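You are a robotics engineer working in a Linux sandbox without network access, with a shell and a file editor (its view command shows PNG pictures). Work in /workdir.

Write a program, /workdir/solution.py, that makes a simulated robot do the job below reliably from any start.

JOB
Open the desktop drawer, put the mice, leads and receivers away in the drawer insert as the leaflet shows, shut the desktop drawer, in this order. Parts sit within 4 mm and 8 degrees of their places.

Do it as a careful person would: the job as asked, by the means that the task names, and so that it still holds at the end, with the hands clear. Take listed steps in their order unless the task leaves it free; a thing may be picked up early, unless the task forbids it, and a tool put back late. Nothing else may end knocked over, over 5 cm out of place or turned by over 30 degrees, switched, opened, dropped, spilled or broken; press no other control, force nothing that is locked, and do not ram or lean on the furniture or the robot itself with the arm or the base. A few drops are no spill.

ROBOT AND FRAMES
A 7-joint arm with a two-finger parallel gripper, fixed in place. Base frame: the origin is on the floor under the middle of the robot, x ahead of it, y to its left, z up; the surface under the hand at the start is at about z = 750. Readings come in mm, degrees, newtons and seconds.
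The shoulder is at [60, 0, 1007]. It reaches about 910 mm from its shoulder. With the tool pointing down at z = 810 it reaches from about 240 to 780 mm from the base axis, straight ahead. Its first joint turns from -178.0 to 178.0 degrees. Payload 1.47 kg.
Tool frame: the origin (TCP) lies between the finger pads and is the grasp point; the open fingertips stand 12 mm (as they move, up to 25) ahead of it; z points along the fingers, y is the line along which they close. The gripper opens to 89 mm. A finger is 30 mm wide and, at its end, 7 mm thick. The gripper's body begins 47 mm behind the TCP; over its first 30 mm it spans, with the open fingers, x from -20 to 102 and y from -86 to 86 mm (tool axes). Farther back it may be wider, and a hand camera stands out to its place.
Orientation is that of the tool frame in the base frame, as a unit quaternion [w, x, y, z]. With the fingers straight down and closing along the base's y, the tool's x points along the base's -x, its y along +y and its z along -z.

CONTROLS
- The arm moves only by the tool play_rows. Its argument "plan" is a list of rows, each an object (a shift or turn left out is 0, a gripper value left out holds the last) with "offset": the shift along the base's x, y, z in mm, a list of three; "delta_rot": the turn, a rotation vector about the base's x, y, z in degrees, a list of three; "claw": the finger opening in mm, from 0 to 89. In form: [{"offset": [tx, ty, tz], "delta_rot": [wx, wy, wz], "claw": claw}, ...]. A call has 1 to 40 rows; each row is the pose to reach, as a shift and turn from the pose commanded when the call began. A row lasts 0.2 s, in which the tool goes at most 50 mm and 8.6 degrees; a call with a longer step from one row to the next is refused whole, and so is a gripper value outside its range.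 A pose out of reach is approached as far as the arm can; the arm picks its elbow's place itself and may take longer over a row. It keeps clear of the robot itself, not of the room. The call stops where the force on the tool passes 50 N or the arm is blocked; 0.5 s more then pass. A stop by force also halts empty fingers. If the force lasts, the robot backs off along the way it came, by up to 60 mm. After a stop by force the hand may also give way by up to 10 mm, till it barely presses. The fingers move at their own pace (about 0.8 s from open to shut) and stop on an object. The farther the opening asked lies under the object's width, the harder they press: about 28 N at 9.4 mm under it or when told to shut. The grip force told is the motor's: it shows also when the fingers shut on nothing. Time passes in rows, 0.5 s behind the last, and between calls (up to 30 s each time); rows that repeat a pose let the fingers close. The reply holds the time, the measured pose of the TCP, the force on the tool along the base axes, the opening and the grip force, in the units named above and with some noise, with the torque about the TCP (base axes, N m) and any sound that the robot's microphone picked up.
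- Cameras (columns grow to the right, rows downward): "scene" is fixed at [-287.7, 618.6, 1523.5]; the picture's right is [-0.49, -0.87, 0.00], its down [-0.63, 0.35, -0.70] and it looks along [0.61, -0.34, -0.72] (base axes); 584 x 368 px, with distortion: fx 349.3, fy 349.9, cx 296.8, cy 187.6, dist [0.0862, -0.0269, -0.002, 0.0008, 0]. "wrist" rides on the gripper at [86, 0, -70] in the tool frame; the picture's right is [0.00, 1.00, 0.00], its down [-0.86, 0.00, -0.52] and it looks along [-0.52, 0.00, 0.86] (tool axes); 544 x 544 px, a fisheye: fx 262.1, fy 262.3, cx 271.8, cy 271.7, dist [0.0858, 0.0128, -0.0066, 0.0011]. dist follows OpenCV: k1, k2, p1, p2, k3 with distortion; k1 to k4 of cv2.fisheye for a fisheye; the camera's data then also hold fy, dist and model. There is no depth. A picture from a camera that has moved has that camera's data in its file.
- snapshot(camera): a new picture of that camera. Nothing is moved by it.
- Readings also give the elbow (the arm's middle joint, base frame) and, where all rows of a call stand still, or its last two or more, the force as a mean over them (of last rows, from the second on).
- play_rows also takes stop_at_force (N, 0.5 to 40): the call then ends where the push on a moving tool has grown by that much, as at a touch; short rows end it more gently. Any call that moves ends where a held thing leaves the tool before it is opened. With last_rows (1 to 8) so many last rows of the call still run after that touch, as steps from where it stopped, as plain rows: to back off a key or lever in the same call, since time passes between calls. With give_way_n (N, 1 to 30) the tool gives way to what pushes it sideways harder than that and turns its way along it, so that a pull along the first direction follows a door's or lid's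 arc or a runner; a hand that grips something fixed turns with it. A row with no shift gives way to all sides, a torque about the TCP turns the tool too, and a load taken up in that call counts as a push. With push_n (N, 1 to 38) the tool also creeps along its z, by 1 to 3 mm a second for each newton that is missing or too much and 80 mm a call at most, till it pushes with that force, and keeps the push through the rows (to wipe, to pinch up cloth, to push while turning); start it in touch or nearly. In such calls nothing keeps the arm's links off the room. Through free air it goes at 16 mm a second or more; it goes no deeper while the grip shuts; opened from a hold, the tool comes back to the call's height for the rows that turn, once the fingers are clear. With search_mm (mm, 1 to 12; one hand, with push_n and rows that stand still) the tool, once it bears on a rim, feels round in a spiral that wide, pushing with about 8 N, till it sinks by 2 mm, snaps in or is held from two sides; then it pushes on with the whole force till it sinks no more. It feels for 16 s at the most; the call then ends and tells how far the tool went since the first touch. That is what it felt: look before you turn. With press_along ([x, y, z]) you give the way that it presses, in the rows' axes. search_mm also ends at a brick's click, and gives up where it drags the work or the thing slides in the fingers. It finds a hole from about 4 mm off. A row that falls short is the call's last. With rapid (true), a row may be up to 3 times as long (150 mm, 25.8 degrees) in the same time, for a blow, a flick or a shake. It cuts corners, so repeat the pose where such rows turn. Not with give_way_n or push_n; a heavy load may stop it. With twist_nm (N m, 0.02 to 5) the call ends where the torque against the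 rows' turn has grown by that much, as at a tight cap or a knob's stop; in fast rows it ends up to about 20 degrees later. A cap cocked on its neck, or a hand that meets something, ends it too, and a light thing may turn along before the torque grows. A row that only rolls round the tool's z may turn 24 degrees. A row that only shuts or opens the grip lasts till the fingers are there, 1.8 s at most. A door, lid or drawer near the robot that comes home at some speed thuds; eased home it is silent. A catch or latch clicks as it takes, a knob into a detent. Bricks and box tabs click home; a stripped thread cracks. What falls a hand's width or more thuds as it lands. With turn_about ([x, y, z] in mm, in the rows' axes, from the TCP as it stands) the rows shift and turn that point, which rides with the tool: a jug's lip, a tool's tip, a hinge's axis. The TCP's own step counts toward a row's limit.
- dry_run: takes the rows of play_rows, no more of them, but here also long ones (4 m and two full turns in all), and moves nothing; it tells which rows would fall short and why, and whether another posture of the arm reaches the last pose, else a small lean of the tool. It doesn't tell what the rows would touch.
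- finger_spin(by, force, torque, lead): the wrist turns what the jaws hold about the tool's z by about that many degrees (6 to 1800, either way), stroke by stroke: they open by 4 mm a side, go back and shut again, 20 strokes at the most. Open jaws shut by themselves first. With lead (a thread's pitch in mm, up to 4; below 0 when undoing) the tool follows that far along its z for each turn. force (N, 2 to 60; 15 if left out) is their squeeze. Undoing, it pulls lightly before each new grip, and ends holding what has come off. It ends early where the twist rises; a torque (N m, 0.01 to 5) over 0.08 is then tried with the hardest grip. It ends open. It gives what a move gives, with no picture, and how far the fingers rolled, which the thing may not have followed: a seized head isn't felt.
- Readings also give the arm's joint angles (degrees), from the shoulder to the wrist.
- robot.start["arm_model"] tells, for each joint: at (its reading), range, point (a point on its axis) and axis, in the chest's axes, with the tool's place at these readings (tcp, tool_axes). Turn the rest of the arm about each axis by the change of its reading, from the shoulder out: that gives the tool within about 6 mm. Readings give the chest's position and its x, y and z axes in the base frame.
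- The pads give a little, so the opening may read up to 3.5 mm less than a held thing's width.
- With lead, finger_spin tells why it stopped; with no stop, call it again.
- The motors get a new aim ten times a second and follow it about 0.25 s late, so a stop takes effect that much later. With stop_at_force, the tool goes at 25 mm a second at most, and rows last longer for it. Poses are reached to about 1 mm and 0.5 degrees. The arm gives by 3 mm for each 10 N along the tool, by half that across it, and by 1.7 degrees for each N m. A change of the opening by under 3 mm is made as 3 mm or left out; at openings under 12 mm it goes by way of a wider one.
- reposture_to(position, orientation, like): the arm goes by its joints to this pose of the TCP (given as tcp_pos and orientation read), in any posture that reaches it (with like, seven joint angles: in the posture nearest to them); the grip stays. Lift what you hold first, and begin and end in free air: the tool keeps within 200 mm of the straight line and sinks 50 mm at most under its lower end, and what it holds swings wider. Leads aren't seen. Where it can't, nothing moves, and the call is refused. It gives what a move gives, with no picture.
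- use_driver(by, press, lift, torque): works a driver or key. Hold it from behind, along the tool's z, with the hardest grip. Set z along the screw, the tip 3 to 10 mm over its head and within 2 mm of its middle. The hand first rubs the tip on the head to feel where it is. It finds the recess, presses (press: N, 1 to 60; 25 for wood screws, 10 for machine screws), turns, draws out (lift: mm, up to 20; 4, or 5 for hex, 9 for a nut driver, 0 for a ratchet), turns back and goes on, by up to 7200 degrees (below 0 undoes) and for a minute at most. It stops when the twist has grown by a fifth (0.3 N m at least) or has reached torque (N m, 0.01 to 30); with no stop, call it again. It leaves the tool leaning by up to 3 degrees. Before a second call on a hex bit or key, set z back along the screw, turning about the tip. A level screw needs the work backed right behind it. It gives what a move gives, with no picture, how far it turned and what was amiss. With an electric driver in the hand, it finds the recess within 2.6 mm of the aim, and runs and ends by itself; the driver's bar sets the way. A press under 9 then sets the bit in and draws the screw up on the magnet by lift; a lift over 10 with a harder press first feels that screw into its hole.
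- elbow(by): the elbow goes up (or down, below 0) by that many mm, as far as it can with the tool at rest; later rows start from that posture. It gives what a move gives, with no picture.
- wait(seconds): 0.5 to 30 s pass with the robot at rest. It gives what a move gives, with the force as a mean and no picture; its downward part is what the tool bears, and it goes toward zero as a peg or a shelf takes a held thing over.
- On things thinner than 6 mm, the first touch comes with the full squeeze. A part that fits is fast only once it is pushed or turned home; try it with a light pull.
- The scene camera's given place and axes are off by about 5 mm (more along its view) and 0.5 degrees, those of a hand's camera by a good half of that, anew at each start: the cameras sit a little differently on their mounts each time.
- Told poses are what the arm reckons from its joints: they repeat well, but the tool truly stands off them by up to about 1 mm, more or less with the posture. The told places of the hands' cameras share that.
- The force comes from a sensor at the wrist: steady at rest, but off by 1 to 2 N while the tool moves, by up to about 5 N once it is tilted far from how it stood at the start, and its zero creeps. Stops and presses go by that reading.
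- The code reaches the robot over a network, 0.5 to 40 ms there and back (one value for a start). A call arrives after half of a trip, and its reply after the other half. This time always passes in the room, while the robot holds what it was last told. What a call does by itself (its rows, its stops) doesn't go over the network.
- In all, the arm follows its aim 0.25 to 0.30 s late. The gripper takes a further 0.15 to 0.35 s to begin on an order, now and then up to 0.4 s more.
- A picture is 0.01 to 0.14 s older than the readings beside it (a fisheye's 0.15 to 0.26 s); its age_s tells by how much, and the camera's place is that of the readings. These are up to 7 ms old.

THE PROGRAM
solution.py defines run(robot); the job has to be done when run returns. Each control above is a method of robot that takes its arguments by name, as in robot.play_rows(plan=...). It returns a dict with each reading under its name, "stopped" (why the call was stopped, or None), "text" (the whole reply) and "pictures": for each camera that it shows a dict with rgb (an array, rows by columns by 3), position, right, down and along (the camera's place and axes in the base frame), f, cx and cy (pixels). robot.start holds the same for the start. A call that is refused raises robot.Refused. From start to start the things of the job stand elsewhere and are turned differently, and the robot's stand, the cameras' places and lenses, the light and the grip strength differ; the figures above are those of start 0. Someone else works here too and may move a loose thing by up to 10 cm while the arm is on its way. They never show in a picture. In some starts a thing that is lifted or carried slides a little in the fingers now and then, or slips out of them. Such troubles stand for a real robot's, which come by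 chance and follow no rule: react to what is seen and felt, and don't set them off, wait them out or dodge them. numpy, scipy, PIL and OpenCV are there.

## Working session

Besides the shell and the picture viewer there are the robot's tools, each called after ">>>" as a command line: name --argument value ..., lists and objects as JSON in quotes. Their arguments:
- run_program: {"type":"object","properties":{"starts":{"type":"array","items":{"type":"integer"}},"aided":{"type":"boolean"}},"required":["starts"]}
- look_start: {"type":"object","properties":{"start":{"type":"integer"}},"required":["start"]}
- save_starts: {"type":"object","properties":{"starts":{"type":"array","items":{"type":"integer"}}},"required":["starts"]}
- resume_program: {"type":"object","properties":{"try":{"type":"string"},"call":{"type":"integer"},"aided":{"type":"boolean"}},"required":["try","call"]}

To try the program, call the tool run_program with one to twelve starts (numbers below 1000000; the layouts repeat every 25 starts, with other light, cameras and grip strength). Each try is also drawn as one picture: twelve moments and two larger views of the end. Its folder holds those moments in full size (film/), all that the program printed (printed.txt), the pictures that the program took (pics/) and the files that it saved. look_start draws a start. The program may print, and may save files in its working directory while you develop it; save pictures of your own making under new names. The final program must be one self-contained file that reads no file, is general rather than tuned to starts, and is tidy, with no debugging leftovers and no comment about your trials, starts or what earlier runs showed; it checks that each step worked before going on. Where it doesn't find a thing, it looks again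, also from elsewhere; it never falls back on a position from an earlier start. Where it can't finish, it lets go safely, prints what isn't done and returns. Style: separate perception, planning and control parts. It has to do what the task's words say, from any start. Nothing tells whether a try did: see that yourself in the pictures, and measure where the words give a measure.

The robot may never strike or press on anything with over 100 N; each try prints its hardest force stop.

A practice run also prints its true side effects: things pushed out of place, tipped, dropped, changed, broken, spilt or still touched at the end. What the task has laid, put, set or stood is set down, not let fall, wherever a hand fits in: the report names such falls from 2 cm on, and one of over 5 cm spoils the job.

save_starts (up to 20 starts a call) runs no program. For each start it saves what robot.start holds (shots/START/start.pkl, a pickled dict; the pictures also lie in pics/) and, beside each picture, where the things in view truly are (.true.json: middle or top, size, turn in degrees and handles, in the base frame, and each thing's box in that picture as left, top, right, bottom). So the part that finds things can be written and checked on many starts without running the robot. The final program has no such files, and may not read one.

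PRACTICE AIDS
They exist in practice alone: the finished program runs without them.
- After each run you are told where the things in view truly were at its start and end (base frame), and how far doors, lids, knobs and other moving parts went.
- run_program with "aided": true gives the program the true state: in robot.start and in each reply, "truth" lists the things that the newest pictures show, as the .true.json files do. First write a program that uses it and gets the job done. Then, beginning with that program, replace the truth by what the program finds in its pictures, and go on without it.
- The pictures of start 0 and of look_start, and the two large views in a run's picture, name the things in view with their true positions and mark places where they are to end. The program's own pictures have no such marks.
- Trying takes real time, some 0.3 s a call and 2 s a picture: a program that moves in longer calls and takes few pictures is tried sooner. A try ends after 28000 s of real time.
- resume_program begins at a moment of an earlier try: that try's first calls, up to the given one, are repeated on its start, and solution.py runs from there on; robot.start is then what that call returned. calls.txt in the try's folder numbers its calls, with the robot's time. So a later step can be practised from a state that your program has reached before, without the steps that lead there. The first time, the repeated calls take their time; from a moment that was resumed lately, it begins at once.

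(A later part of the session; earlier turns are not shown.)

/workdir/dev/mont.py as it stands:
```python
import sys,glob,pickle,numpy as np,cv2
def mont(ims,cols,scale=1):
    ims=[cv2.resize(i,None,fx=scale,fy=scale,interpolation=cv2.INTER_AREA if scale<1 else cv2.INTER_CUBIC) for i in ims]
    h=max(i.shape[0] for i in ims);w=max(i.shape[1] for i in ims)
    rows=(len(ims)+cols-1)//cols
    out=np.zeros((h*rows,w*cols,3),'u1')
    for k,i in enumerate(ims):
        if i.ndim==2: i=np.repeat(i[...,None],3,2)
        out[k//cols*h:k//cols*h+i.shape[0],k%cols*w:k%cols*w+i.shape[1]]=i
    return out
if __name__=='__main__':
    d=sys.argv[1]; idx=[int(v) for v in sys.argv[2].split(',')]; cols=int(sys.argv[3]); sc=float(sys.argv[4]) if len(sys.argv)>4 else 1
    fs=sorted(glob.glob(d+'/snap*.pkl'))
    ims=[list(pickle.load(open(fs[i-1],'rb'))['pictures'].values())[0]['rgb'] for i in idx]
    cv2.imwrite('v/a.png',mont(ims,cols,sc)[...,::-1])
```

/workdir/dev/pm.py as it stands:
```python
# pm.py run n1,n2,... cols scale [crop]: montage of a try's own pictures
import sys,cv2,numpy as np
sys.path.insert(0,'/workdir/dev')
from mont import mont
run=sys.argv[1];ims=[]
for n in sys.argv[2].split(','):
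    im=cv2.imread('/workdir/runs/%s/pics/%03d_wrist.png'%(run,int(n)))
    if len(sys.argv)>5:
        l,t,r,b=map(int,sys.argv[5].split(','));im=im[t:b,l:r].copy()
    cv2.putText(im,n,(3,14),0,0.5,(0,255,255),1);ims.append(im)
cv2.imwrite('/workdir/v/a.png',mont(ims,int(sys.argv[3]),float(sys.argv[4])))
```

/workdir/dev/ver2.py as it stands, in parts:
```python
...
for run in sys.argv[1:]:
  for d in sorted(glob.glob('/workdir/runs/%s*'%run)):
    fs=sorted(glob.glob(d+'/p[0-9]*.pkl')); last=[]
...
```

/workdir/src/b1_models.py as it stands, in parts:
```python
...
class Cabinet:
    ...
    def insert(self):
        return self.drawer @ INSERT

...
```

>>> run_program --starts '[800,801,802,803,804,805,806,807,808,809,810,811]' --aided false

```text
start 800: the program ran to its end; ended at 498 s after 242 calls; force stops 0; side effects: none; picture: runs/057_start800/film.png
truly, at the start (base frame, mm): desktop drawer middle [532.0, 490.0, 780.0], slid to 0.0 (shut 0.0, open 165.0); white travel mouse middle [81.0, 520.0, 766.0], turned 22.0 degrees; white travel mouse middle [355.0, 370.0, 766.0], turned -63.0 degrees; black travel mouse middle [445.0, 56.0, 766.0], turned 71.0 degrees; black travel mouse middle [740.0, -31.0, 766.0], turned -115.0 degrees; tied lead middle [285.0, 272.0, 758.0], turned 62.0 degrees; white receiver middle [109.0, 405.0, 775.0], turned -37.0 degrees; tied lead middle [505.0, 330.0, 758.0], turned -158.0 degrees; white receiver middle [144.0, 378.0, 775.0], turned -37.0 degrees; leaflet middle [575.0, 533.0, 971.0], turned -45.0 degrees; receiver stand middle [126.0, 392.0, 760.0], turned -37.0 degrees
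truly, at the end (base frame, mm): desktop drawer middle [532.0, 490.0, 780.0], slid to 0.0 (shut 0.0, open 165.0); leaflet middle [575.0, 533.0, 971.0], turned -45.0 degrees; receiver stand middle [126.0, 392.0, 760.0], turned -37.0 degrees
truly, parts that move: desktop drawer slides from 0 (shut) to 165 (open) mm: 0 at the start, 0 to 165 on the way, 0 at the end
Everything is put away and the drawer is shut.

start 801: the program ran to its end; ended at 556 s after 278 calls; force stops 0; side effects: none; picture: runs/057_start801/film.png
truly, at the start (base frame, mm): desktop drawer middle [603.0, 490.0, 780.0], slid to 0.0 (shut 0.0, open 165.0); white travel mouse middle [328.0, 538.0, 766.0], turned -1.0 degrees; white travel mouse middle [458.0, 441.0, 766.0], turned 6.0 degrees; black travel mouse middle [730.0, 123.0, 766.0], turned -175.0 degrees; black travel mouse middle [614.0, 285.0, 766.0], turned -89.0 degrees; tied lead middle [523.0, 368.0, 758.0], turned -46.0 degrees; white receiver middle [177.0, 385.0, 775.0], turned -42.0 degrees; tied lead middle [572.0, 18.0, 758.0], turned 132.0 degrees; white receiver middle [209.0, 356.0, 775.0], turned -42.0 degrees; receiver stand middle [193.0, 371.0, 760.0], turned -42.0 degrees
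truly, at the end (base frame, mm): desktop drawer middle [603.0, 490.0, 780.0], slid to -0.0 (shut 0.0, open 165.0); leaflet middle [646.0, 533.0, 971.0], turned -45.0 degrees; receiver stand middle [193.0, 370.0, 760.0], turned -42.0 degrees
truly, parts that move: desktop drawer slides from 0 (shut) to 165 (open) mm: 0 at the start, 0 to 165 on the way, -0 at the end
Everything is put away and the drawer is shut.

start 802: the program ran to its end; ended at 644 s after 316 calls; force stops 0; side effects: none; picture: runs/057_start802/film.png
truly, at the start (base frame, mm): desktop drawer middle [673.0, -80.0, 780.0], slid to 0.0 (shut 0.0, open 165.0); white travel mouse middle [434.0, 154.0, 766.0], turned 49.0 degrees; white travel mouse middle [324.0, 24.0, 766.0], turned -171.0 degrees; black travel mouse middle [332.0, -235.0, 766.0], turned -164.0 degrees; black travel mouse middle [382.0, -473.0, 766.0], turned -146.0 degrees; tied lead middle [516.0, -290.0, 758.0], turned 93.0 degrees; white receiver middle [459.0, 45.0, 775.0], turned -84.0 degrees; tied lead middle [530.0, -205.0, 758.0], turned 110.0 degrees; white receiver middle [464.0, 1.0, 775.0], turned -84.0 degrees
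truly, at the end (base frame, mm): desktop drawer middle [673.0, -80.0, 780.0], slid to -0.0 (shut 0.0, open 165.0); receiver stand middle [461.0, 24.0, 760.0], turned -84.0 degrees; leaflet middle [732.0, -90.0, 971.0], turned -92.0 degrees
truly, parts that move: desktop drawer slides from 0 (shut) to 165 (open) mm: 0 at the start, 0 to 165 on the way, -0 at the end
Everything is put away and the drawer is shut.

start 803: the program ran to its end; ended at 604 s after 299 calls; force stops 0; side effects: none; picture: runs/057_start803/film.png
truly, at the start (base frame, mm): desktop drawer middle [673.0, -30.0, 780.0], slid to 0.0 (shut 0.0, open 165.0); white travel mouse middle [533.0, 383.0, 766.0], turned -89.0 degrees; white travel mouse middle [424.0, -40.0, 766.0], turned -24.0 degrees; black travel mouse middle [581.0, -458.0, 766.0], turned -8.0 degrees; black travel mouse middle [424.0, -443.0, 766.0], turned 154.0 degrees; tied lead middle [489.0, -195.0, 758.0], turned -146.0 degrees; white receiver middle [348.0, 211.0, 775.0], turned -97.0 degrees; tied lead middle [531.0, 15.0, 758.0], turned 179.0 degrees; white receiver middle [343.0, 168.0, 775.0], turned -97.0 degrees; leaflet middle [734.0, -30.0, 971.0], turned -90.0 degrees
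truly, at the end (base frame, mm): desktop drawer middle [673.0, -30.0, 780.0], slid to 0.0 (shut 0.0, open 165.0); leaflet middle [734.0, -30.0, 971.0], turned -90.0 degrees; receiver stand middle [346.0, 190.0, 760.0], turned -97.0 degrees
truly, parts that move: desktop drawer slides from 0 (shut) to 165 (open) mm: 0 at the start, 0 to 165 on the way, 0 at the end; large binder clip handle turns from 0 (shut) to 32 (open) degrees: -0 at the start, -0 to -0 on the way, -0 at the end
Looking again, as the thing slipped out of the fingers.
Everything is put away and the drawer is shut.

start 804: the program ran to its end; ended at 780 s after 371 calls; force stops 0; side effects: none; picture: runs/057_start804/film.png
truly, at the start (base frame, mm): desktop drawer middle [638.0, 454.0, 780.0], slid to 0.0 (shut 0.0, open 165.0); white travel mouse middle [434.0, 354.0, 766.0], turned -32.0 degrees; white travel mouse middle [298.0, 521.0, 766.0], turned -161.0 degrees; black travel mouse middle [668.0, 228.0, 766.0], turned 6.0 degrees; black travel mouse middle [615.0, 84.0, 766.0], turned 65.0 degrees; tied lead middle [484.0, 240.0, 758.0], turned -80.0 degrees; white receiver middle [225.0, 418.0, 775.0], turned -57.0 degrees; tied lead middle [417.0, 146.0, 758.0], turned 63.0 degrees; white receiver middle [249.0, 381.0, 775.0], turned -57.0 degrees; leaflet middle [684.0, 500.0, 971.0], turned -45.0 degrees; receiver stand middle [237.0, 399.0, 760.0], turned -57.0 degrees
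truly, at the end (base frame, mm): desktop drawer middle [638.0, 454.0, 780.0], slid to -0.0 (shut 0.0, open 165.0); leaflet middle [684.0, 500.0, 971.0], turned -45.0 degrees; receiver stand middle [238.0, 399.0, 760.0], turned -57.0 degrees
truly, parts that move: desktop drawer slides from 0 (shut) to 165 (open) mm: 0 at the start, 0 to 165 on the way, -0 at the end
Looking again, as the thing slipped out of the fingers.
Looking again, as the black mouse is no longer where it was.
Everything is put away and the drawer is shut.

start 805: the program ran to its end; ended at 611 s after 295 calls; force stops 0; side effects: none; picture: runs/057_start805/film.png
truly, at the start (base frame, mm): desktop drawer middle [673.0, -30.0, 780.0], slid to 0.0 (shut 0.0, open 165.0); white travel mouse middle [489.0, 123.0, 766.0], turned 10.0 degrees; white travel mouse middle [589.0, 426.0, 766.0], turned 124.0 degrees; black travel mouse middle [471.0, -337.0, 766.0], turned 34.0 degrees; black travel mouse middle [471.0, -171.0, 766.0], turned -70.0 degrees; tied lead middle [336.0, -19.0, 758.0], turned 159.0 degrees; white receiver middle [302.0, 195.0, 775.0], turned -96.0 degrees; tied lead middle [347.0, -439.0, 758.0], turned 164.0 degrees; white receiver middle [297.0, 151.0, 775.0], turned -96.0 degrees; receiver stand middle [300.0, 173.0, 760.0], turned -96.0 degrees; leaflet middle [734.0, -30.0, 971.0], turned -90.0 degrees
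truly, at the end (base frame, mm): desktop drawer middle [673.0, -30.0, 780.0], slid to -0.0 (shut 0.0, open 165.0); leaflet middle [734.0, -30.0, 971.0], turned -90.0 degrees; receiver stand middle [300.0, 173.0, 760.0], turned -96.0 degrees
truly, parts that move: desktop drawer slides from 0 (shut) to 165 (open) mm: 0 at the start, 0 to 165 on the way, -0 at the end
Looking again, as the white mouse is no longer where it was.
Everything is put away and the drawer is shut.

start 806: the program ran to its end; ended at 987 s after 456 calls; force stops 0; side effects: none; picture: runs/057_start806/film.png
truly, at the start (base frame, mm): desktop drawer middle [673.0, -80.0, 780.0], slid to 0.0 (shut 0.0, open 165.0); white travel mouse middle [358.0, 392.0, 766.0], turned -37.0 degrees; white travel mouse middle [369.0, 77.0, 766.0], turned 176.0 degrees; black travel mouse middle [329.0, -320.0, 766.0], turned -144.0 degrees; black travel mouse middle [474.0, -182.0, 766.0], turned 8.0 degrees; tied lead middle [558.0, 18.0, 758.0], turned -164.0 degrees; white receiver middle [355.0, 245.0, 775.0], turned -79.0 degrees; tied lead middle [389.0, -132.0, 758.0], turned 29.0 degrees; white receiver middle [364.0, 202.0, 775.0], turned -79.0 degrees; leaflet middle [734.0, -69.0, 971.0], turned -89.0 degrees; receiver stand middle [359.0, 223.0, 760.0], turned -79.0 degrees
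truly, at the end (base frame, mm): desktop drawer middle [673.0, -80.0, 780.0], slid to -0.0 (shut 0.0, open 165.0); leaflet middle [734.0, -69.0, 971.0], turned -89.0 degrees; receiver stand middle [359.0, 224.0, 760.0], turned -79.0 degrees
truly, parts that move: desktop drawer slides from 0 (shut) to 165 (open) mm: 0 at the start, 0 to 165 on the way, -0 at the end
Looking again, as the thing slipped out of the fingers.
Everything is put away and the drawer is shut.

start 807: the program ran to its end; ended at 582 s after 289 calls; force stops 0; side effects: none; picture: runs/057_start807/film.png
truly, at the start (base frame, mm): desktop drawer middle [603.0, 419.0, 780.0], slid to 0.0 (shut 0.0, open 165.0); white travel mouse middle [341.0, 393.0, 766.0], turned 83.0 degrees; white travel mouse middle [277.0, 635.0, 766.0], turned -65.0 degrees; black travel mouse middle [703.0, -76.0, 766.0], turned -28.0 degrees; black travel mouse middle [549.0, 154.0, 766.0], turned 63.0 degrees; tied lead middle [506.0, 32.0, 758.0], turned -82.0 degrees; white receiver middle [239.0, 259.0, 775.0], turned -38.0 degrees; tied lead middle [525.0, 342.0, 758.0], turned -138.0 degrees; white receiver middle [274.0, 232.0, 775.0], turned -38.0 degrees; receiver stand middle [257.0, 245.0, 760.0], turned -38.0 degrees
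truly, at the end (base frame, mm): desktop drawer middle [603.0, 419.0, 780.0], slid to -0.0 (shut 0.0, open 165.0); leaflet middle [628.0, 474.0, 971.0], turned -46.0 degrees; receiver stand middle [257.0, 245.0, 760.0], turned -38.0 degrees
truly, parts that move: desktop drawer slides from 0 (shut) to 165 (open) mm: 0 at the start, 0 to 165 on the way, -0 at the end
Looking again, as the thing slipped out of the fingers.
Everything is put away and the drawer is shut.

start 808: the program ran to its end; ended at 566 s after 269 calls; force stops 0; side effects: none; picture: runs/057_start808/film.png
truly, at the start (base frame, mm): desktop drawer middle [673.0, -130.0, 780.0], slid to 0.0 (shut 0.0, open 165.0); white travel mouse middle [530.0, -33.0, 766.0], turned 143.0 degrees; white travel mouse middle [403.0, 217.0, 766.0], turned -114.0 degrees; black travel mouse middle [376.0, -217.0, 766.0], turned -53.0 degrees; black travel mouse middle [606.0, -497.0, 766.0], turned 91.0 degrees; tied lead middle [400.0, -77.0, 758.0], turned -87.0 degrees; white receiver middle [381.0, 96.0, 775.0], turned -108.0 degrees; tied lead middle [415.0, -490.0, 758.0], turned -3.0 degrees; white receiver middle [368.0, 54.0, 775.0], turned -108.0 degrees; receiver stand middle [374.0, 75.0, 760.0], turned -108.0 degrees; leaflet middle [737.0, -100.0, 971.0], turned -89.0 degrees
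truly, at the end (base frame, mm): desktop drawer middle [673.0, -130.0, 780.0], slid to -0.0 (shut 0.0, open 165.0); leaflet middle [737.0, -100.0, 971.0], turned -89.0 degrees; receiver stand middle [374.0, 75.0, 760.0], turned -108.0 degrees
truly, parts that move: desktop drawer slides from 0 (shut) to 165 (open) mm: 0 at the start, 0 to 165 on the way, -0 at the end
Everything is put away and the drawer is shut.

start 809: the program ran to its end; ended at 583 s after 273 calls; force stops 0; side effects: none; picture: runs/057_start809/film.png
truly, at the start (base frame, mm): desktop drawer middle [80.0, 672.0, 780.0], slid to 0.0 (shut 0.0, open 165.0); white travel mouse middle [5.0, 453.0, 766.0], turned -175.0 degrees; white travel mouse middle [-267.0, 490.0, 766.0], turned 117.0 degrees; black travel mouse middle [268.0, 379.0, 766.0], turned -135.0 degrees; black travel mouse middle [462.0, 535.0, 766.0], turned 157.0 degrees; tied lead middle [170.0, 536.0, 758.0], turned -25.0 degrees; white receiver middle [-148.0, 327.0, 775.0], turned 17.0 degrees; tied lead middle [160.0, 384.0, 758.0], turned 34.0 degrees; white receiver middle [-106.0, 340.0, 775.0], turned 17.0 degrees; leaflet middle [80.0, 734.0, 971.0], turned 0.0 degrees; receiver stand middle [-127.0, 334.0, 760.0], turned 17.0 degrees
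truly, at the end (base frame, mm): desktop drawer middle [80.0, 672.0, 780.0], slid to -0.0 (shut 0.0, open 165.0); leaflet middle [80.0, 734.0, 971.0], turned 0.0 degrees; receiver stand middle [-127.0, 334.0, 760.0], turned 17.0 degrees
truly, parts that move: desktop drawer slides from 0 (shut) to 165 (open) mm: 0 at the start, 0 to 165 on the way, -0 at the end
Looking again, as the black mouse is no longer where it was.
Everything is put away and the drawer is shut.

start 810: the program ran to its end; ended at 635 s after 312 calls; force stops 0; side effects: none; picture: runs/057_start810/film.png
truly, at the start (base frame, mm): desktop drawer middle [673.0, -130.0, 780.0], slid to 0.0 (shut 0.0, open 165.0); white travel mouse middle [430.0, -97.0, 766.0], turned -107.0 degrees; white travel mouse middle [433.0, 369.0, 766.0], turned 19.0 degrees; black travel mouse middle [448.0, -217.0, 766.0], turned -76.0 degrees; black travel mouse middle [337.0, -580.0, 766.0], turned -156.0 degrees; tied lead middle [356.0, -308.0, 758.0], turned -175.0 degrees; white receiver middle [444.0, 208.0, 775.0], turned -76.0 degrees; tied lead middle [434.0, -466.0, 758.0], turned 150.0 degrees; white receiver middle [455.0, 165.0, 775.0], turned -76.0 degrees; leaflet middle [734.0, -123.0, 971.0], turned -91.0 degrees; receiver stand middle [449.0, 187.0, 760.0], turned -76.0 degrees
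truly, at the end (base frame, mm): desktop drawer middle [673.0, -130.0, 780.0], slid to 0.0 (shut 0.0, open 165.0); leaflet middle [734.0, -123.0, 971.0], turned -91.0 degrees; receiver stand middle [449.0, 188.0, 760.0], turned -76.0 degrees
truly, parts that move: desktop drawer slides from 0 (shut) to 165 (open) mm: 0 at the start, 0 to 165 on the way, 0 at the end
Looking again, as the black mouse is no longer where it was.
Everything is put away and the drawer is shut.

start 811: the program ran to its end; ended at 980 s after 459 calls; force stops 0; side effects: none; picture: runs/057_start811/film.png
truly, at the start (base frame, mm): desktop drawer middle [497.0, 525.0, 780.0], slid to 0.0 (shut 0.0, open 165.0); white travel mouse middle [241.0, 459.0, 766.0], turned 135.0 degrees; white travel mouse middle [62.0, 626.0, 766.0], turned 53.0 degrees; black travel mouse middle [531.0, 216.0, 766.0], turned 135.0 degrees; black travel mouse middle [521.0, 47.0, 766.0], turned -43.0 degrees; tied lead middle [657.0, 98.0, 758.0], turned 34.0 degrees; white receiver middle [70.0, 472.0, 775.0], turned -41.0 degrees; tied lead middle [429.0, 284.0, 758.0], turned -46.0 degrees; white receiver middle [103.0, 443.0, 775.0], turned -41.0 degrees; receiver stand middle [87.0, 457.0, 760.0], turned -41.0 degrees; leaflet middle [544.0, 561.0, 971.0], turned -46.0 degrees
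truly, at the end (base frame, mm): desktop drawer middle [497.0, 525.0, 780.0], slid to -0.0 (shut 0.0, open 165.0); leaflet middle [544.0, 561.0, 971.0], turned -46.0 degrees; receiver stand middle [87.0, 457.0, 760.0], turned -41.0 degrees
truly, parts that move: desktop drawer slides from 0 (shut) to 165 (open) mm: 0 at the start, 0 to 165 on the way, -0 at the end
Looking again, as the thing slipped out of the fingers.
Looking again, as the black mouse is no longer where it was.
Looking again, as the thing slipped out of the fingers.
Looking again, as the lead doesn't sit in its place.
Looking again, as the thing slipped out of the fingers.
Everything is put away and the drawer is shut.
```

```bash
cd /workdir && cat > dev/lastpics.py <<'EOF'
# lastpics.py prefix from to name: the last two pictures of each try that show the insert
import sys,glob,cv2,os
sys.path.insert(0,'/workdir/dev')
from mont import mont
ims=[]
for d in sorted(glob.glob('/workdir/runs/%s*'%sys.argv[1]))[int(sys.argv[2]):int(sys.argv[3])]:
    got=[]
    for f in sorted(glob.glob(d+'/pics/*_wrist.png'))[::-1]:
        im=cv2.imread(f)[120:360,40:504].copy();c=im[30:180].astype(float)
        if (c[...,0]>1.5*c[...,2]+10).mean()>0.12:
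            cv2.putText(im,os.path.basename(d)[-3:]+' '+os.path.basename(f)[:3],(3,14),0,0.5,(0,255,255),1);got.append(im)
        if len(got)==2: break
    ims+=got
cv2.imwrite('/workdir/v/%s.png'%sys.argv[4],mont(ims,4,1.0))
EOF
python dev/lastpics.py 057 0 12 l1
```

```text
(no output)
```

View /workdir/v/l1.png

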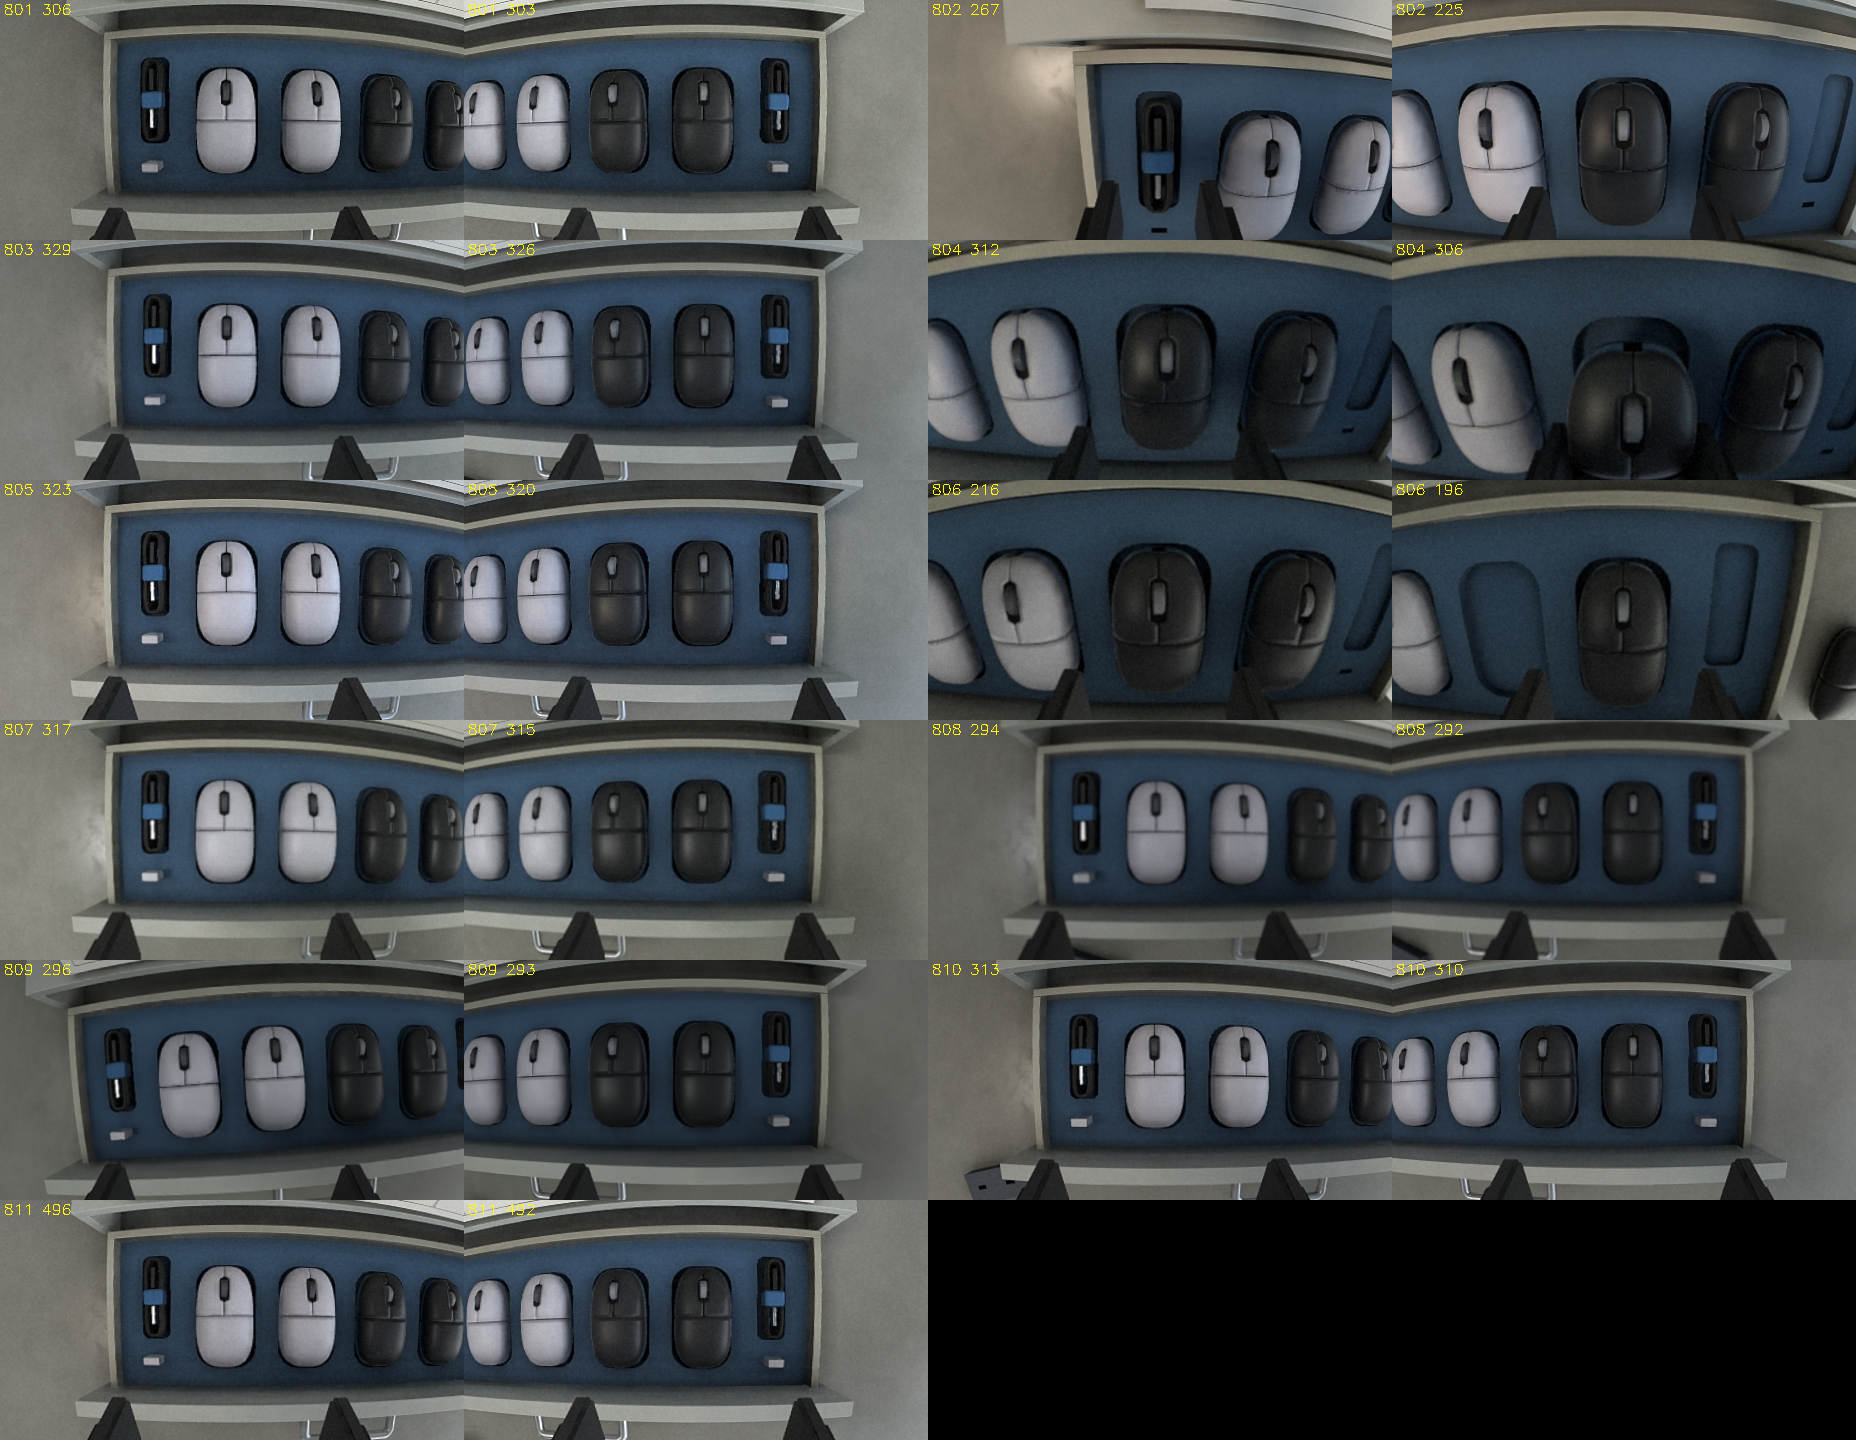

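```bash
cd /workdir && sed -i 's/(c\[...,0\]>1.5\*c\[...,2\]+10).mean()>0.12/(c[...,0]>1.2*c[...,2]+6).mean()>0.1/' dev/lastpics.py && python dev/lastpics.py '057_start80[0246]' 0 12 l1
```

```text
(no output)
```

View /workdir/v/l1.png

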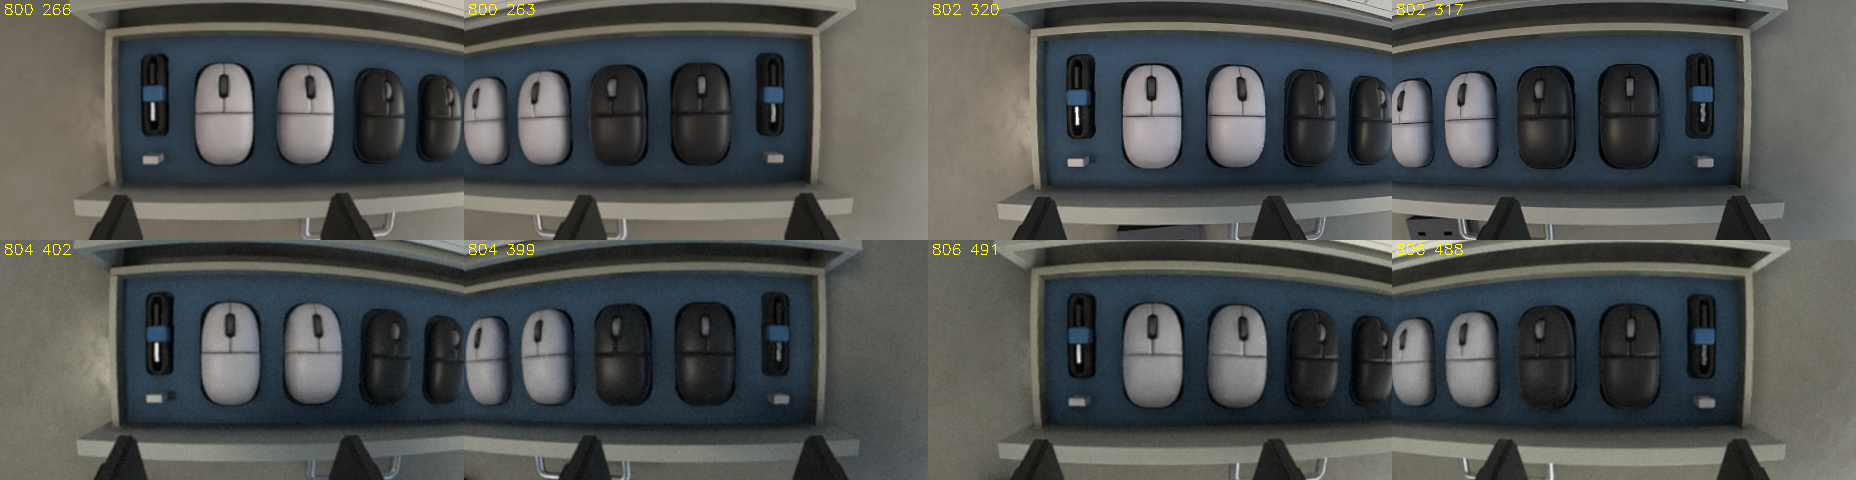

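>>> run_program --starts '[813,814,815,816,817,818,819,820,821,822,823,824]' --aided false

```text
start 813: the program ran to its end; ended at 598 s after 281 calls; force stops 0; side effects: none; picture: runs/058_start813/film.png
truly, at the start (base frame, mm): desktop drawer middle [723.0, -80.0, 780.0], slid to 0.0 (shut 0.0, open 165.0); white travel mouse middle [692.0, 265.0, 766.0], turned -118.0 degrees; white travel mouse middle [529.0, 4.0, 766.0], turned -65.0 degrees; black travel mouse middle [506.0, -331.0, 766.0], turned 119.0 degrees; black travel mouse middle [503.0, -477.0, 766.0], turned 88.0 degrees; tied lead middle [391.0, -222.0, 758.0], turned -52.0 degrees; white receiver middle [418.0, 89.0, 775.0], turned -109.0 degrees; tied lead middle [457.0, -147.0, 758.0], turned -76.0 degrees; white receiver middle [404.0, 48.0, 775.0], turned -109.0 degrees; receiver stand middle [411.0, 69.0, 760.0], turned -109.0 degrees; leaflet middle [784.0, -80.0, 971.0], turned -90.0 degrees
truly, at the end (base frame, mm): desktop drawer middle [723.0, -80.0, 780.0], slid to -0.0 (shut 0.0, open 165.0); leaflet middle [784.0, -80.0, 971.0], turned -90.0 degrees; receiver stand middle [411.0, 69.0, 760.0], turned -109.0 degrees
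truly, parts that move: desktop drawer slides from 0 (shut) to 165 (open) mm: 0 at the start, 0 to 165 on the way, -0 at the end
Looking again, as the lead doesn't sit in its place.
Everything is put away and the drawer is shut.

start 814: the program ran to its end; ended at 577 s after 270 calls; force stops 0; side effects: none; picture: runs/058_start814/film.png
truly, at the start (base frame, mm): desktop drawer middle [673.0, -80.0, 780.0], slid to 0.0 (shut 0.0, open 165.0); white travel mouse middle [513.0, 287.0, 766.0], turned 158.0 degrees; white travel mouse middle [436.0, 36.0, 766.0], turned 102.0 degrees; black travel mouse middle [515.0, -60.0, 766.0], turned 74.0 degrees; black travel mouse middle [573.0, -419.0, 766.0], turned 122.0 degrees; tied lead middle [360.0, -496.0, 758.0], turned 89.0 degrees; white receiver middle [310.0, 196.0, 775.0], turned -95.0 degrees; tied lead middle [539.0, -314.0, 758.0], turned 72.0 degrees; white receiver middle [307.0, 152.0, 775.0], turned -95.0 degrees; leaflet middle [734.0, -80.0, 971.0], turned -90.0 degrees; receiver stand middle [309.0, 174.0, 760.0], turned -95.0 degrees
truly, at the end (base frame, mm): desktop drawer middle [673.0, -80.0, 780.0], slid to -0.0 (shut 0.0, open 165.0); leaflet middle [734.0, -80.0, 971.0], turned -90.0 degrees; receiver stand middle [309.0, 174.0, 760.0], turned -95.0 degrees
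truly, parts that move: desktop drawer slides from 0 (shut) to 165 (open) mm: 0 at the start, 0 to 165 on the way, -0 at the end
Everything is put away and the drawer is shut.

start 815: the program ran to its end; ended at 637 s after 307 calls; force stops 0; side effects: none; picture: runs/058_start815/film.png
truly, at the start (base frame, mm): desktop drawer middle [723.0, -130.0, 780.0], slid to 0.0 (shut 0.0, open 165.0); white travel mouse middle [586.0, 116.0, 766.0], turned 112.0 degrees; white travel mouse middle [545.0, 284.0, 766.0], turned -108.0 degrees; black travel mouse middle [575.0, -222.0, 766.0], turned 66.0 degrees; black travel mouse middle [415.0, -426.0, 766.0], turned 26.0 degrees; tied lead middle [568.0, -29.0, 758.0], turned 172.0 degrees; white receiver middle [389.0, 141.0, 775.0], turned -123.0 degrees; tied lead middle [406.0, -101.0, 758.0], turned 67.0 degrees; white receiver middle [365.0, 104.0, 775.0], turned -123.0 degrees; leaflet middle [784.0, -135.0, 971.0], turned -88.0 degrees
truly, at the end (base frame, mm): desktop drawer middle [723.0, -130.0, 780.0], slid to -0.0 (shut 0.0, open 165.0); leaflet middle [784.0, -135.0, 971.0], turned -88.0 degrees; receiver stand middle [377.0, 122.0, 760.0], turned -123.0 degrees
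truly, parts that move: desktop drawer slides from 0 (shut) to 165 (open) mm: 0 at the start, 0 to 165 on the way, -0 at the end
Looking again, as the lead is no longer where it was.
Everything is put away and the drawer is shut.

start 816: the program ran to its end; ended at 290 s after 84 calls; force stops 0; side effects: none; picture: runs/058_start816/film.png
truly, at the start (base frame, mm): desktop drawer middle [497.0, 525.0, 780.0], slid to 0.0 (shut 0.0, open 165.0); white travel mouse middle [184.0, 704.0, 766.0], turned 144.0 degrees; white travel mouse middle [4.0, 711.0, 766.0], turned 141.0 degrees; black travel mouse middle [425.0, 370.0, 766.0], turned -159.0 degrees; black travel mouse middle [617.0, 53.0, 766.0], turned -4.0 degrees; tied lead middle [373.0, 253.0, 758.0], turned 106.0 degrees; white receiver middle [193.0, 429.0, 775.0], turned -55.0 degrees; tied lead middle [645.0, 228.0, 758.0], turned -9.0 degrees; white receiver middle [219.0, 393.0, 775.0], turned -55.0 degrees
truly, at the end (base frame, mm): desktop drawer middle [497.0, 525.0, 780.0], slid to 0.0 (shut 0.0, open 165.0); white travel mouse middle [184.0, 704.0, 766.0], turned 144.0 degrees; white travel mouse middle [4.0, 711.0, 766.0], turned 141.0 degrees; black travel mouse middle [386.0, 449.0, 766.0], turned -158.0 degrees; black travel mouse middle [617.0, 53.0, 766.0], turned -4.0 degrees; tied lead middle [373.0, 253.0, 758.0], turned 106.0 degrees; white receiver middle [193.0, 429.0, 775.0], turned -55.0 degrees; tied lead middle [645.0, 228.0, 758.0], turned -9.0 degrees; white receiver middle [219.0, 393.0, 775.0], turned -55.0 degrees; receiver stand middle [206.0, 411.0, 760.0], turned -55.0 degrees; leaflet middle [540.0, 568.0, 971.0], turned -45.0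 degrees
truly, parts that move: desktop drawer slides from 0 (shut) to 165 (open) mm: 0 at the start, 0 to 0 on the way, 0 at the end
Looking again, as the black mouse has moved.
Looking again, as there is no room to grip the black mouse.
Looking again, as there is no room to grip the black mouse.
Looking again, as there is no room to grip the black mouse.
Looking again, as there is no room to grip the black mouse.
Looking again, as there is no room to grip the black mouse.
Looking again, as there is no room to grip the black mouse.
Looking again, as there is no room to grip the black mouse.
Giving up, as there is no room to grip the black mouse.
Not done: putting away a white mouse, putting away a white mouse, putting away a black mouse, putting away a black mouse, putting away a lead, putting away a lead, putting away a receiver, putting away a receiver.

start 817: the program ran to its end; ended at 672 s after 325 calls; force stops 0; side effects: none; picture: runs/058_start817/film.png
truly, at the start (base frame, mm): desktop drawer middle [567.0, 454.0, 780.0], slid to 0.0 (shut 0.0, open 165.0); white travel mouse middle [322.0, 353.0, 766.0], turned -164.0 degrees; white travel mouse middle [281.0, 575.0, 766.0], turned 169.0 degrees; black travel mouse middle [559.0, 64.0, 766.0], turned 13.0 degrees; black travel mouse middle [590.0, 227.0, 766.0], turned -148.0 degrees; tied lead middle [460.0, 210.0, 758.0], turned 60.0 degrees; white receiver middle [145.0, 376.0, 775.0], turned -32.0 degrees; tied lead middle [505.0, 330.0, 758.0], turned 12.0 degrees; white receiver middle [183.0, 353.0, 775.0], turned -32.0 degrees
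truly, at the end (base frame, mm): desktop drawer middle [567.0, 454.0, 780.0], slid to -0.0 (shut 0.0, open 165.0); leaflet middle [625.0, 482.0, 971.0], turned -46.0 degrees; receiver stand middle [164.0, 365.0, 760.0], turned -32.0 degrees
truly, parts that move: desktop drawer slides from 0 (shut) to 165 (open) mm: 0 at the start, 0 to 165 on the way, -0 at the end
Everything is put away and the drawer is shut.

start 818: the program ran to its end; ended at 544 s after 266 calls; force stops 0; side effects: none; picture: runs/058_start818/film.png
truly, at the start (base frame, mm): desktop drawer middle [490.0, -462.0, 780.0], slid to 0.0 (shut 0.0, open 165.0); white travel mouse middle [649.0, 34.0, 766.0], turned -138.0 degrees; white travel mouse middle [391.0, -255.0, 766.0], turned 50.0 degrees; black travel mouse middle [116.0, -372.0, 766.0], turned -175.0 degrees; black travel mouse middle [99.0, -648.0, 766.0], turned 81.0 degrees; tied lead middle [230.0, -448.0, 758.0], turned -142.0 degrees; white receiver middle [416.0, -94.0, 775.0], turned -123.0 degrees; tied lead middle [311.0, -384.0, 758.0], turned 139.0 degrees; white receiver middle [391.0, -131.0, 775.0], turned -123.0 degrees
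truly, at the end (base frame, mm): desktop drawer middle [490.0, -462.0, 780.0], slid to -0.0 (shut 0.0, open 165.0); leaflet middle [547.0, -496.0, 971.0], turned -135.0 degrees; receiver stand middle [405.0, -112.0, 760.0], turned -123.0 degrees
truly, parts that move: desktop drawer slides from 0 (shut) to 165 (open) mm: 0 at the start, 0 to 165 on the way, -0 at the end
Everything is put away and the drawer is shut.

start 819: the program ran to its end; ended at 628 s after 298 calls; force stops 0; side effects: none; picture: runs/058_start819/film.png
truly, at the start (base frame, mm): desktop drawer middle [638.0, 454.0, 780.0], slid to 0.0 (shut 0.0, open 165.0); white travel mouse middle [182.0, 561.0, 766.0], turned 153.0 degrees; white travel mouse middle [178.0, 405.0, 766.0], turned 33.0 degrees; black travel mouse middle [541.0, 270.0, 766.0], turned 120.0 degrees; black travel mouse middle [604.0, 122.0, 766.0], turned -5.0 degrees; tied lead middle [458.0, 352.0, 758.0], turned 75.0 degrees; white receiver middle [314.0, 464.0, 775.0], turned -67.0 degrees; tied lead middle [758.0, -63.0, 758.0], turned -138.0 degrees; white receiver middle [331.0, 423.0, 775.0], turned -67.0 degrees; receiver stand middle [322.0, 443.0, 760.0], turned -67.0 degrees; leaflet middle [680.0, 505.0, 971.0], turned -45.0 degrees
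truly, at the end (base frame, mm): desktop drawer middle [638.0, 454.0, 780.0], slid to 0.0 (shut 0.0, open 165.0); leaflet middle [680.0, 505.0, 971.0], turned -45.0 degrees; receiver stand middle [322.0, 444.0, 760.0], turned -67.0 degrees
truly, parts that move: desktop drawer slides from 0 (shut) to 165 (open) mm: 0 at the start, 0 to 165 on the way, 0 at the end
Everything is put away and the drawer is shut.

start 820: the program ran to its end; ended at 893 s after 403 calls; force stops 0; side effects: none; picture: runs/058_start820/film.png
truly, at the start (base frame, mm): desktop drawer middle [497.0, 525.0, 780.0], slid to 0.0 (shut 0.0, open 165.0); white travel mouse middle [17.0, 518.0, 766.0], turned -70.0 degrees; white travel mouse middle [149.0, 693.0, 766.0], turned -113.0 degrees; black travel mouse middle [581.0, 13.0, 766.0], turned -75.0 degrees; black travel mouse middle [765.0, 198.0, 766.0], turned 139.0 degrees; tied lead middle [441.0, 327.0, 758.0], turned 92.0 degrees; white receiver middle [164.0, 527.0, 775.0], turned -55.0 degrees; tied lead middle [578.0, 266.0, 758.0], turned 13.0 degrees; white receiver middle [189.0, 491.0, 775.0], turned -55.0 degrees; leaflet middle [523.0, 577.0, 971.0], turned -45.0 degrees; receiver stand middle [176.0, 509.0, 760.0], turned -55.0 degrees
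truly, at the end (base frame, mm): desktop drawer middle [497.0, 525.0, 780.0], slid to 0.0 (shut 0.0, open 165.0); leaflet middle [523.0, 577.0, 971.0], turned -45.0 degrees; receiver stand middle [176.0, 510.0, 760.0], turned -55.0 degrees
truly, parts that move: desktop drawer slides from 0 (shut) to 165 (open) mm: 0 at the start, 0 to 165 on the way, 0 at the end; large binder clip handle turns from 0 (shut) to 32 (open) degrees: -0 at the start, -0 to -0 on the way, -0 at the end
Looking again, as the lead has moved.
Looking again, as the thing slipped out of the fingers.
Everything is put away and the drawer is shut.

start 821: the program ran to its end; ended at 687 s after 328 calls; force stops 0; side effects: none; picture: runs/058_start821/film.png
truly, at the start (base frame, mm): desktop drawer middle [426.0, 596.0, 780.0], slid to 0.0 (shut 0.0, open 165.0); white travel mouse middle [163.0, 645.0, 766.0], turned 6.0 degrees; white travel mouse middle [230.0, 424.0, 766.0], turned -87.0 degrees; black travel mouse middle [498.0, 305.0, 766.0], turned 173.0 degrees; black travel mouse middle [567.0, 14.0, 766.0], turned -98.0 degrees; tied lead middle [687.0, 235.0, 758.0], turned -7.0 degrees; white receiver middle [-4.0, 571.0, 775.0], turned -64.0 degrees; tied lead middle [307.0, 235.0, 758.0], turned 177.0 degrees; white receiver middle [16.0, 532.0, 775.0], turned -64.0 degrees; receiver stand middle [6.0, 552.0, 760.0], turned -64.0 degrees; leaflet middle [469.0, 639.0, 971.0], turned -45.0 degrees
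truly, at the end (base frame, mm): desktop drawer middle [426.0, 596.0, 780.0], slid to 0.0 (shut 0.0, open 165.0); leaflet middle [469.0, 639.0, 971.0], turned -45.0 degrees; receiver stand middle [5.0, 553.0, 760.0], turned -64.0 degrees
truly, parts that move: desktop drawer slides from 0 (shut) to 165 (open) mm: 0 at the start, 0 to 165 on the way, 0 at the end; large binder clip handle turns from 0 (shut) to 32 (open) degrees: -0 at the start, -0 to -0 on the way, -0 at the end
Looking again, as the white mouse is no longer where it was.
Looking again, as the thing slipped out of the fingers.
Looking again, as the lead doesn't sit in its place.
Everything is put away and the drawer is shut.

start 822: the program ran to its end; ended at 968 s after 431 calls; force stops 0; side effects: none; picture: runs/058_start822/film.png
truly, at the start (base frame, mm): desktop drawer middle [673.0, 20.0, 780.0], slid to 0.0 (shut 0.0, open 165.0); white travel mouse middle [312.0, 84.0, 766.0], turned -76.0 degrees; white travel mouse middle [639.0, 454.0, 766.0], turned -123.0 degrees; black travel mouse middle [510.0, -20.0, 766.0], turned 32.0 degrees; black travel mouse middle [347.0, -348.0, 766.0], turned -24.0 degrees; tied lead middle [500.0, 113.0, 758.0], turned 100.0 degrees; white receiver middle [383.0, 330.0, 775.0], turned -110.0 degrees; tied lead middle [334.0, -34.0, 758.0], turned 94.0 degrees; white receiver middle [367.0, 289.0, 775.0], turned -110.0 degrees; leaflet middle [736.0, 33.0, 971.0], turned -90.0 degrees
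truly, at the end (base frame, mm): desktop drawer middle [673.0, 20.0, 780.0], slid to 0.0 (shut 0.0, open 165.0); leaflet middle [736.0, 33.0, 971.0], turned -90.0 degrees; receiver stand middle [375.0, 309.0, 760.0], turned -110.0 degrees
truly, parts that move: desktop drawer slides from 0 (shut) to 165 (open) mm: 0 at the start, 0 to 165 on the way, 0 at the end
Looking again, as the thing slipped out of the fingers.
Looking again, as the thing slipped out of the fingers.
Looking again, as the thing slipped out of the fingers.
Everything is put away and the drawer is shut.

start 823: the program ran to its end; ended at 693 s after 325 calls; force stops 0; side effects: none; picture: runs/058_start823/film.png
truly, at the start (base frame, mm): desktop drawer middle [567.0, 454.0, 780.0], slid to 0.0 (shut 0.0, open 165.0); white travel mouse middle [63.0, 520.0, 766.0], turned 63.0 degrees; white travel mouse middle [279.0, 524.0, 766.0], turned 102.0 degrees; black travel mouse middle [680.0, -72.0, 766.0], turned -62.0 degrees; black travel mouse middle [535.0, 229.0, 766.0], turned -132.0 degrees; tied lead middle [424.0, 352.0, 758.0], turned 39.0 degrees; white receiver middle [173.0, 320.0, 775.0], turned -20.0 degrees; tied lead middle [519.0, 30.0, 758.0], turned 13.0 degrees; white receiver middle [215.0, 304.0, 775.0], turned -20.0 degrees; leaflet middle [601.0, 504.0, 971.0], turned -44.0 degrees; receiver stand middle [194.0, 312.0, 760.0], turned -20.0 degrees
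truly, at the end (base frame, mm): desktop drawer middle [567.0, 454.0, 780.0], slid to -0.0 (shut 0.0, open 165.0); leaflet middle [601.0, 504.0, 971.0], turned -44.0 degrees; receiver stand middle [194.0, 312.0, 760.0], turned -21.0 degrees
truly, parts that move: desktop drawer slides from 0 (shut) to 165 (open) mm: 0 at the start, 0 to 165 on the way, -0 at the end
Looking again, as the thing slipped out of the fingers.
Looking again, as the thing slipped out of the fingers.
Looking again, as the thing slipped out of the fingers.
Everything is put away and the drawer is shut.

start 824: the program ran to its end; ended at 617 s after 293 calls; force stops 0; side effects: none; picture: runs/058_start824/film.png
truly, at the start (base frame, mm): desktop drawer middle [567.0, 525.0, 780.0], slid to 0.0 (shut 0.0, open 165.0); white travel mouse middle [191.0, 712.0, 766.0], turned -137.0 degrees; white travel mouse middle [176.0, 553.0, 766.0], turned 23.0 degrees; black travel mouse middle [647.0, 27.0, 766.0], turned -171.0 degrees; black travel mouse middle [383.0, 257.0, 766.0], turned 145.0 degrees; tied lead middle [421.0, 437.0, 758.0], turned -98.0 degrees; white receiver middle [119.0, 459.0, 775.0], turned -59.0 degrees; tied lead middle [529.0, 316.0, 758.0], turned -74.0 degrees; white receiver middle [142.0, 421.0, 775.0], turned -59.0 degrees
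truly, at the end (base frame, mm): desktop drawer middle [567.0, 525.0, 780.0], slid to 0.0 (shut 0.0, open 165.0); leaflet middle [608.0, 571.0, 971.0], turned -46.0 degrees; receiver stand middle [131.0, 440.0, 760.0], turned -59.0 degrees
truly, parts that move: desktop drawer slides from 0 (shut) to 165 (open) mm: 0 at the start, 0 to 165 on the way, 0 at the end
Everything is put away and the drawer is shut.
```

```bash
cd /workdir && ls runs/058_start816/pics | grep wrist.png | cut -c1-3 | tr '\n' ' ' && python dev/pm.py 058_start816 $(ls runs/058_start816/pics | grep wrist.png | cut -c1-3 | sed -n '6,11p' | sed 's/^0*//' | paste -sd,) 3 1.0
```

```text
000 006 010 015 019 025 028 035 037 040 044 048 050 051 054 056 060 063 067 068 072 074 078 082 086 087 090 092 096 099 101 
```

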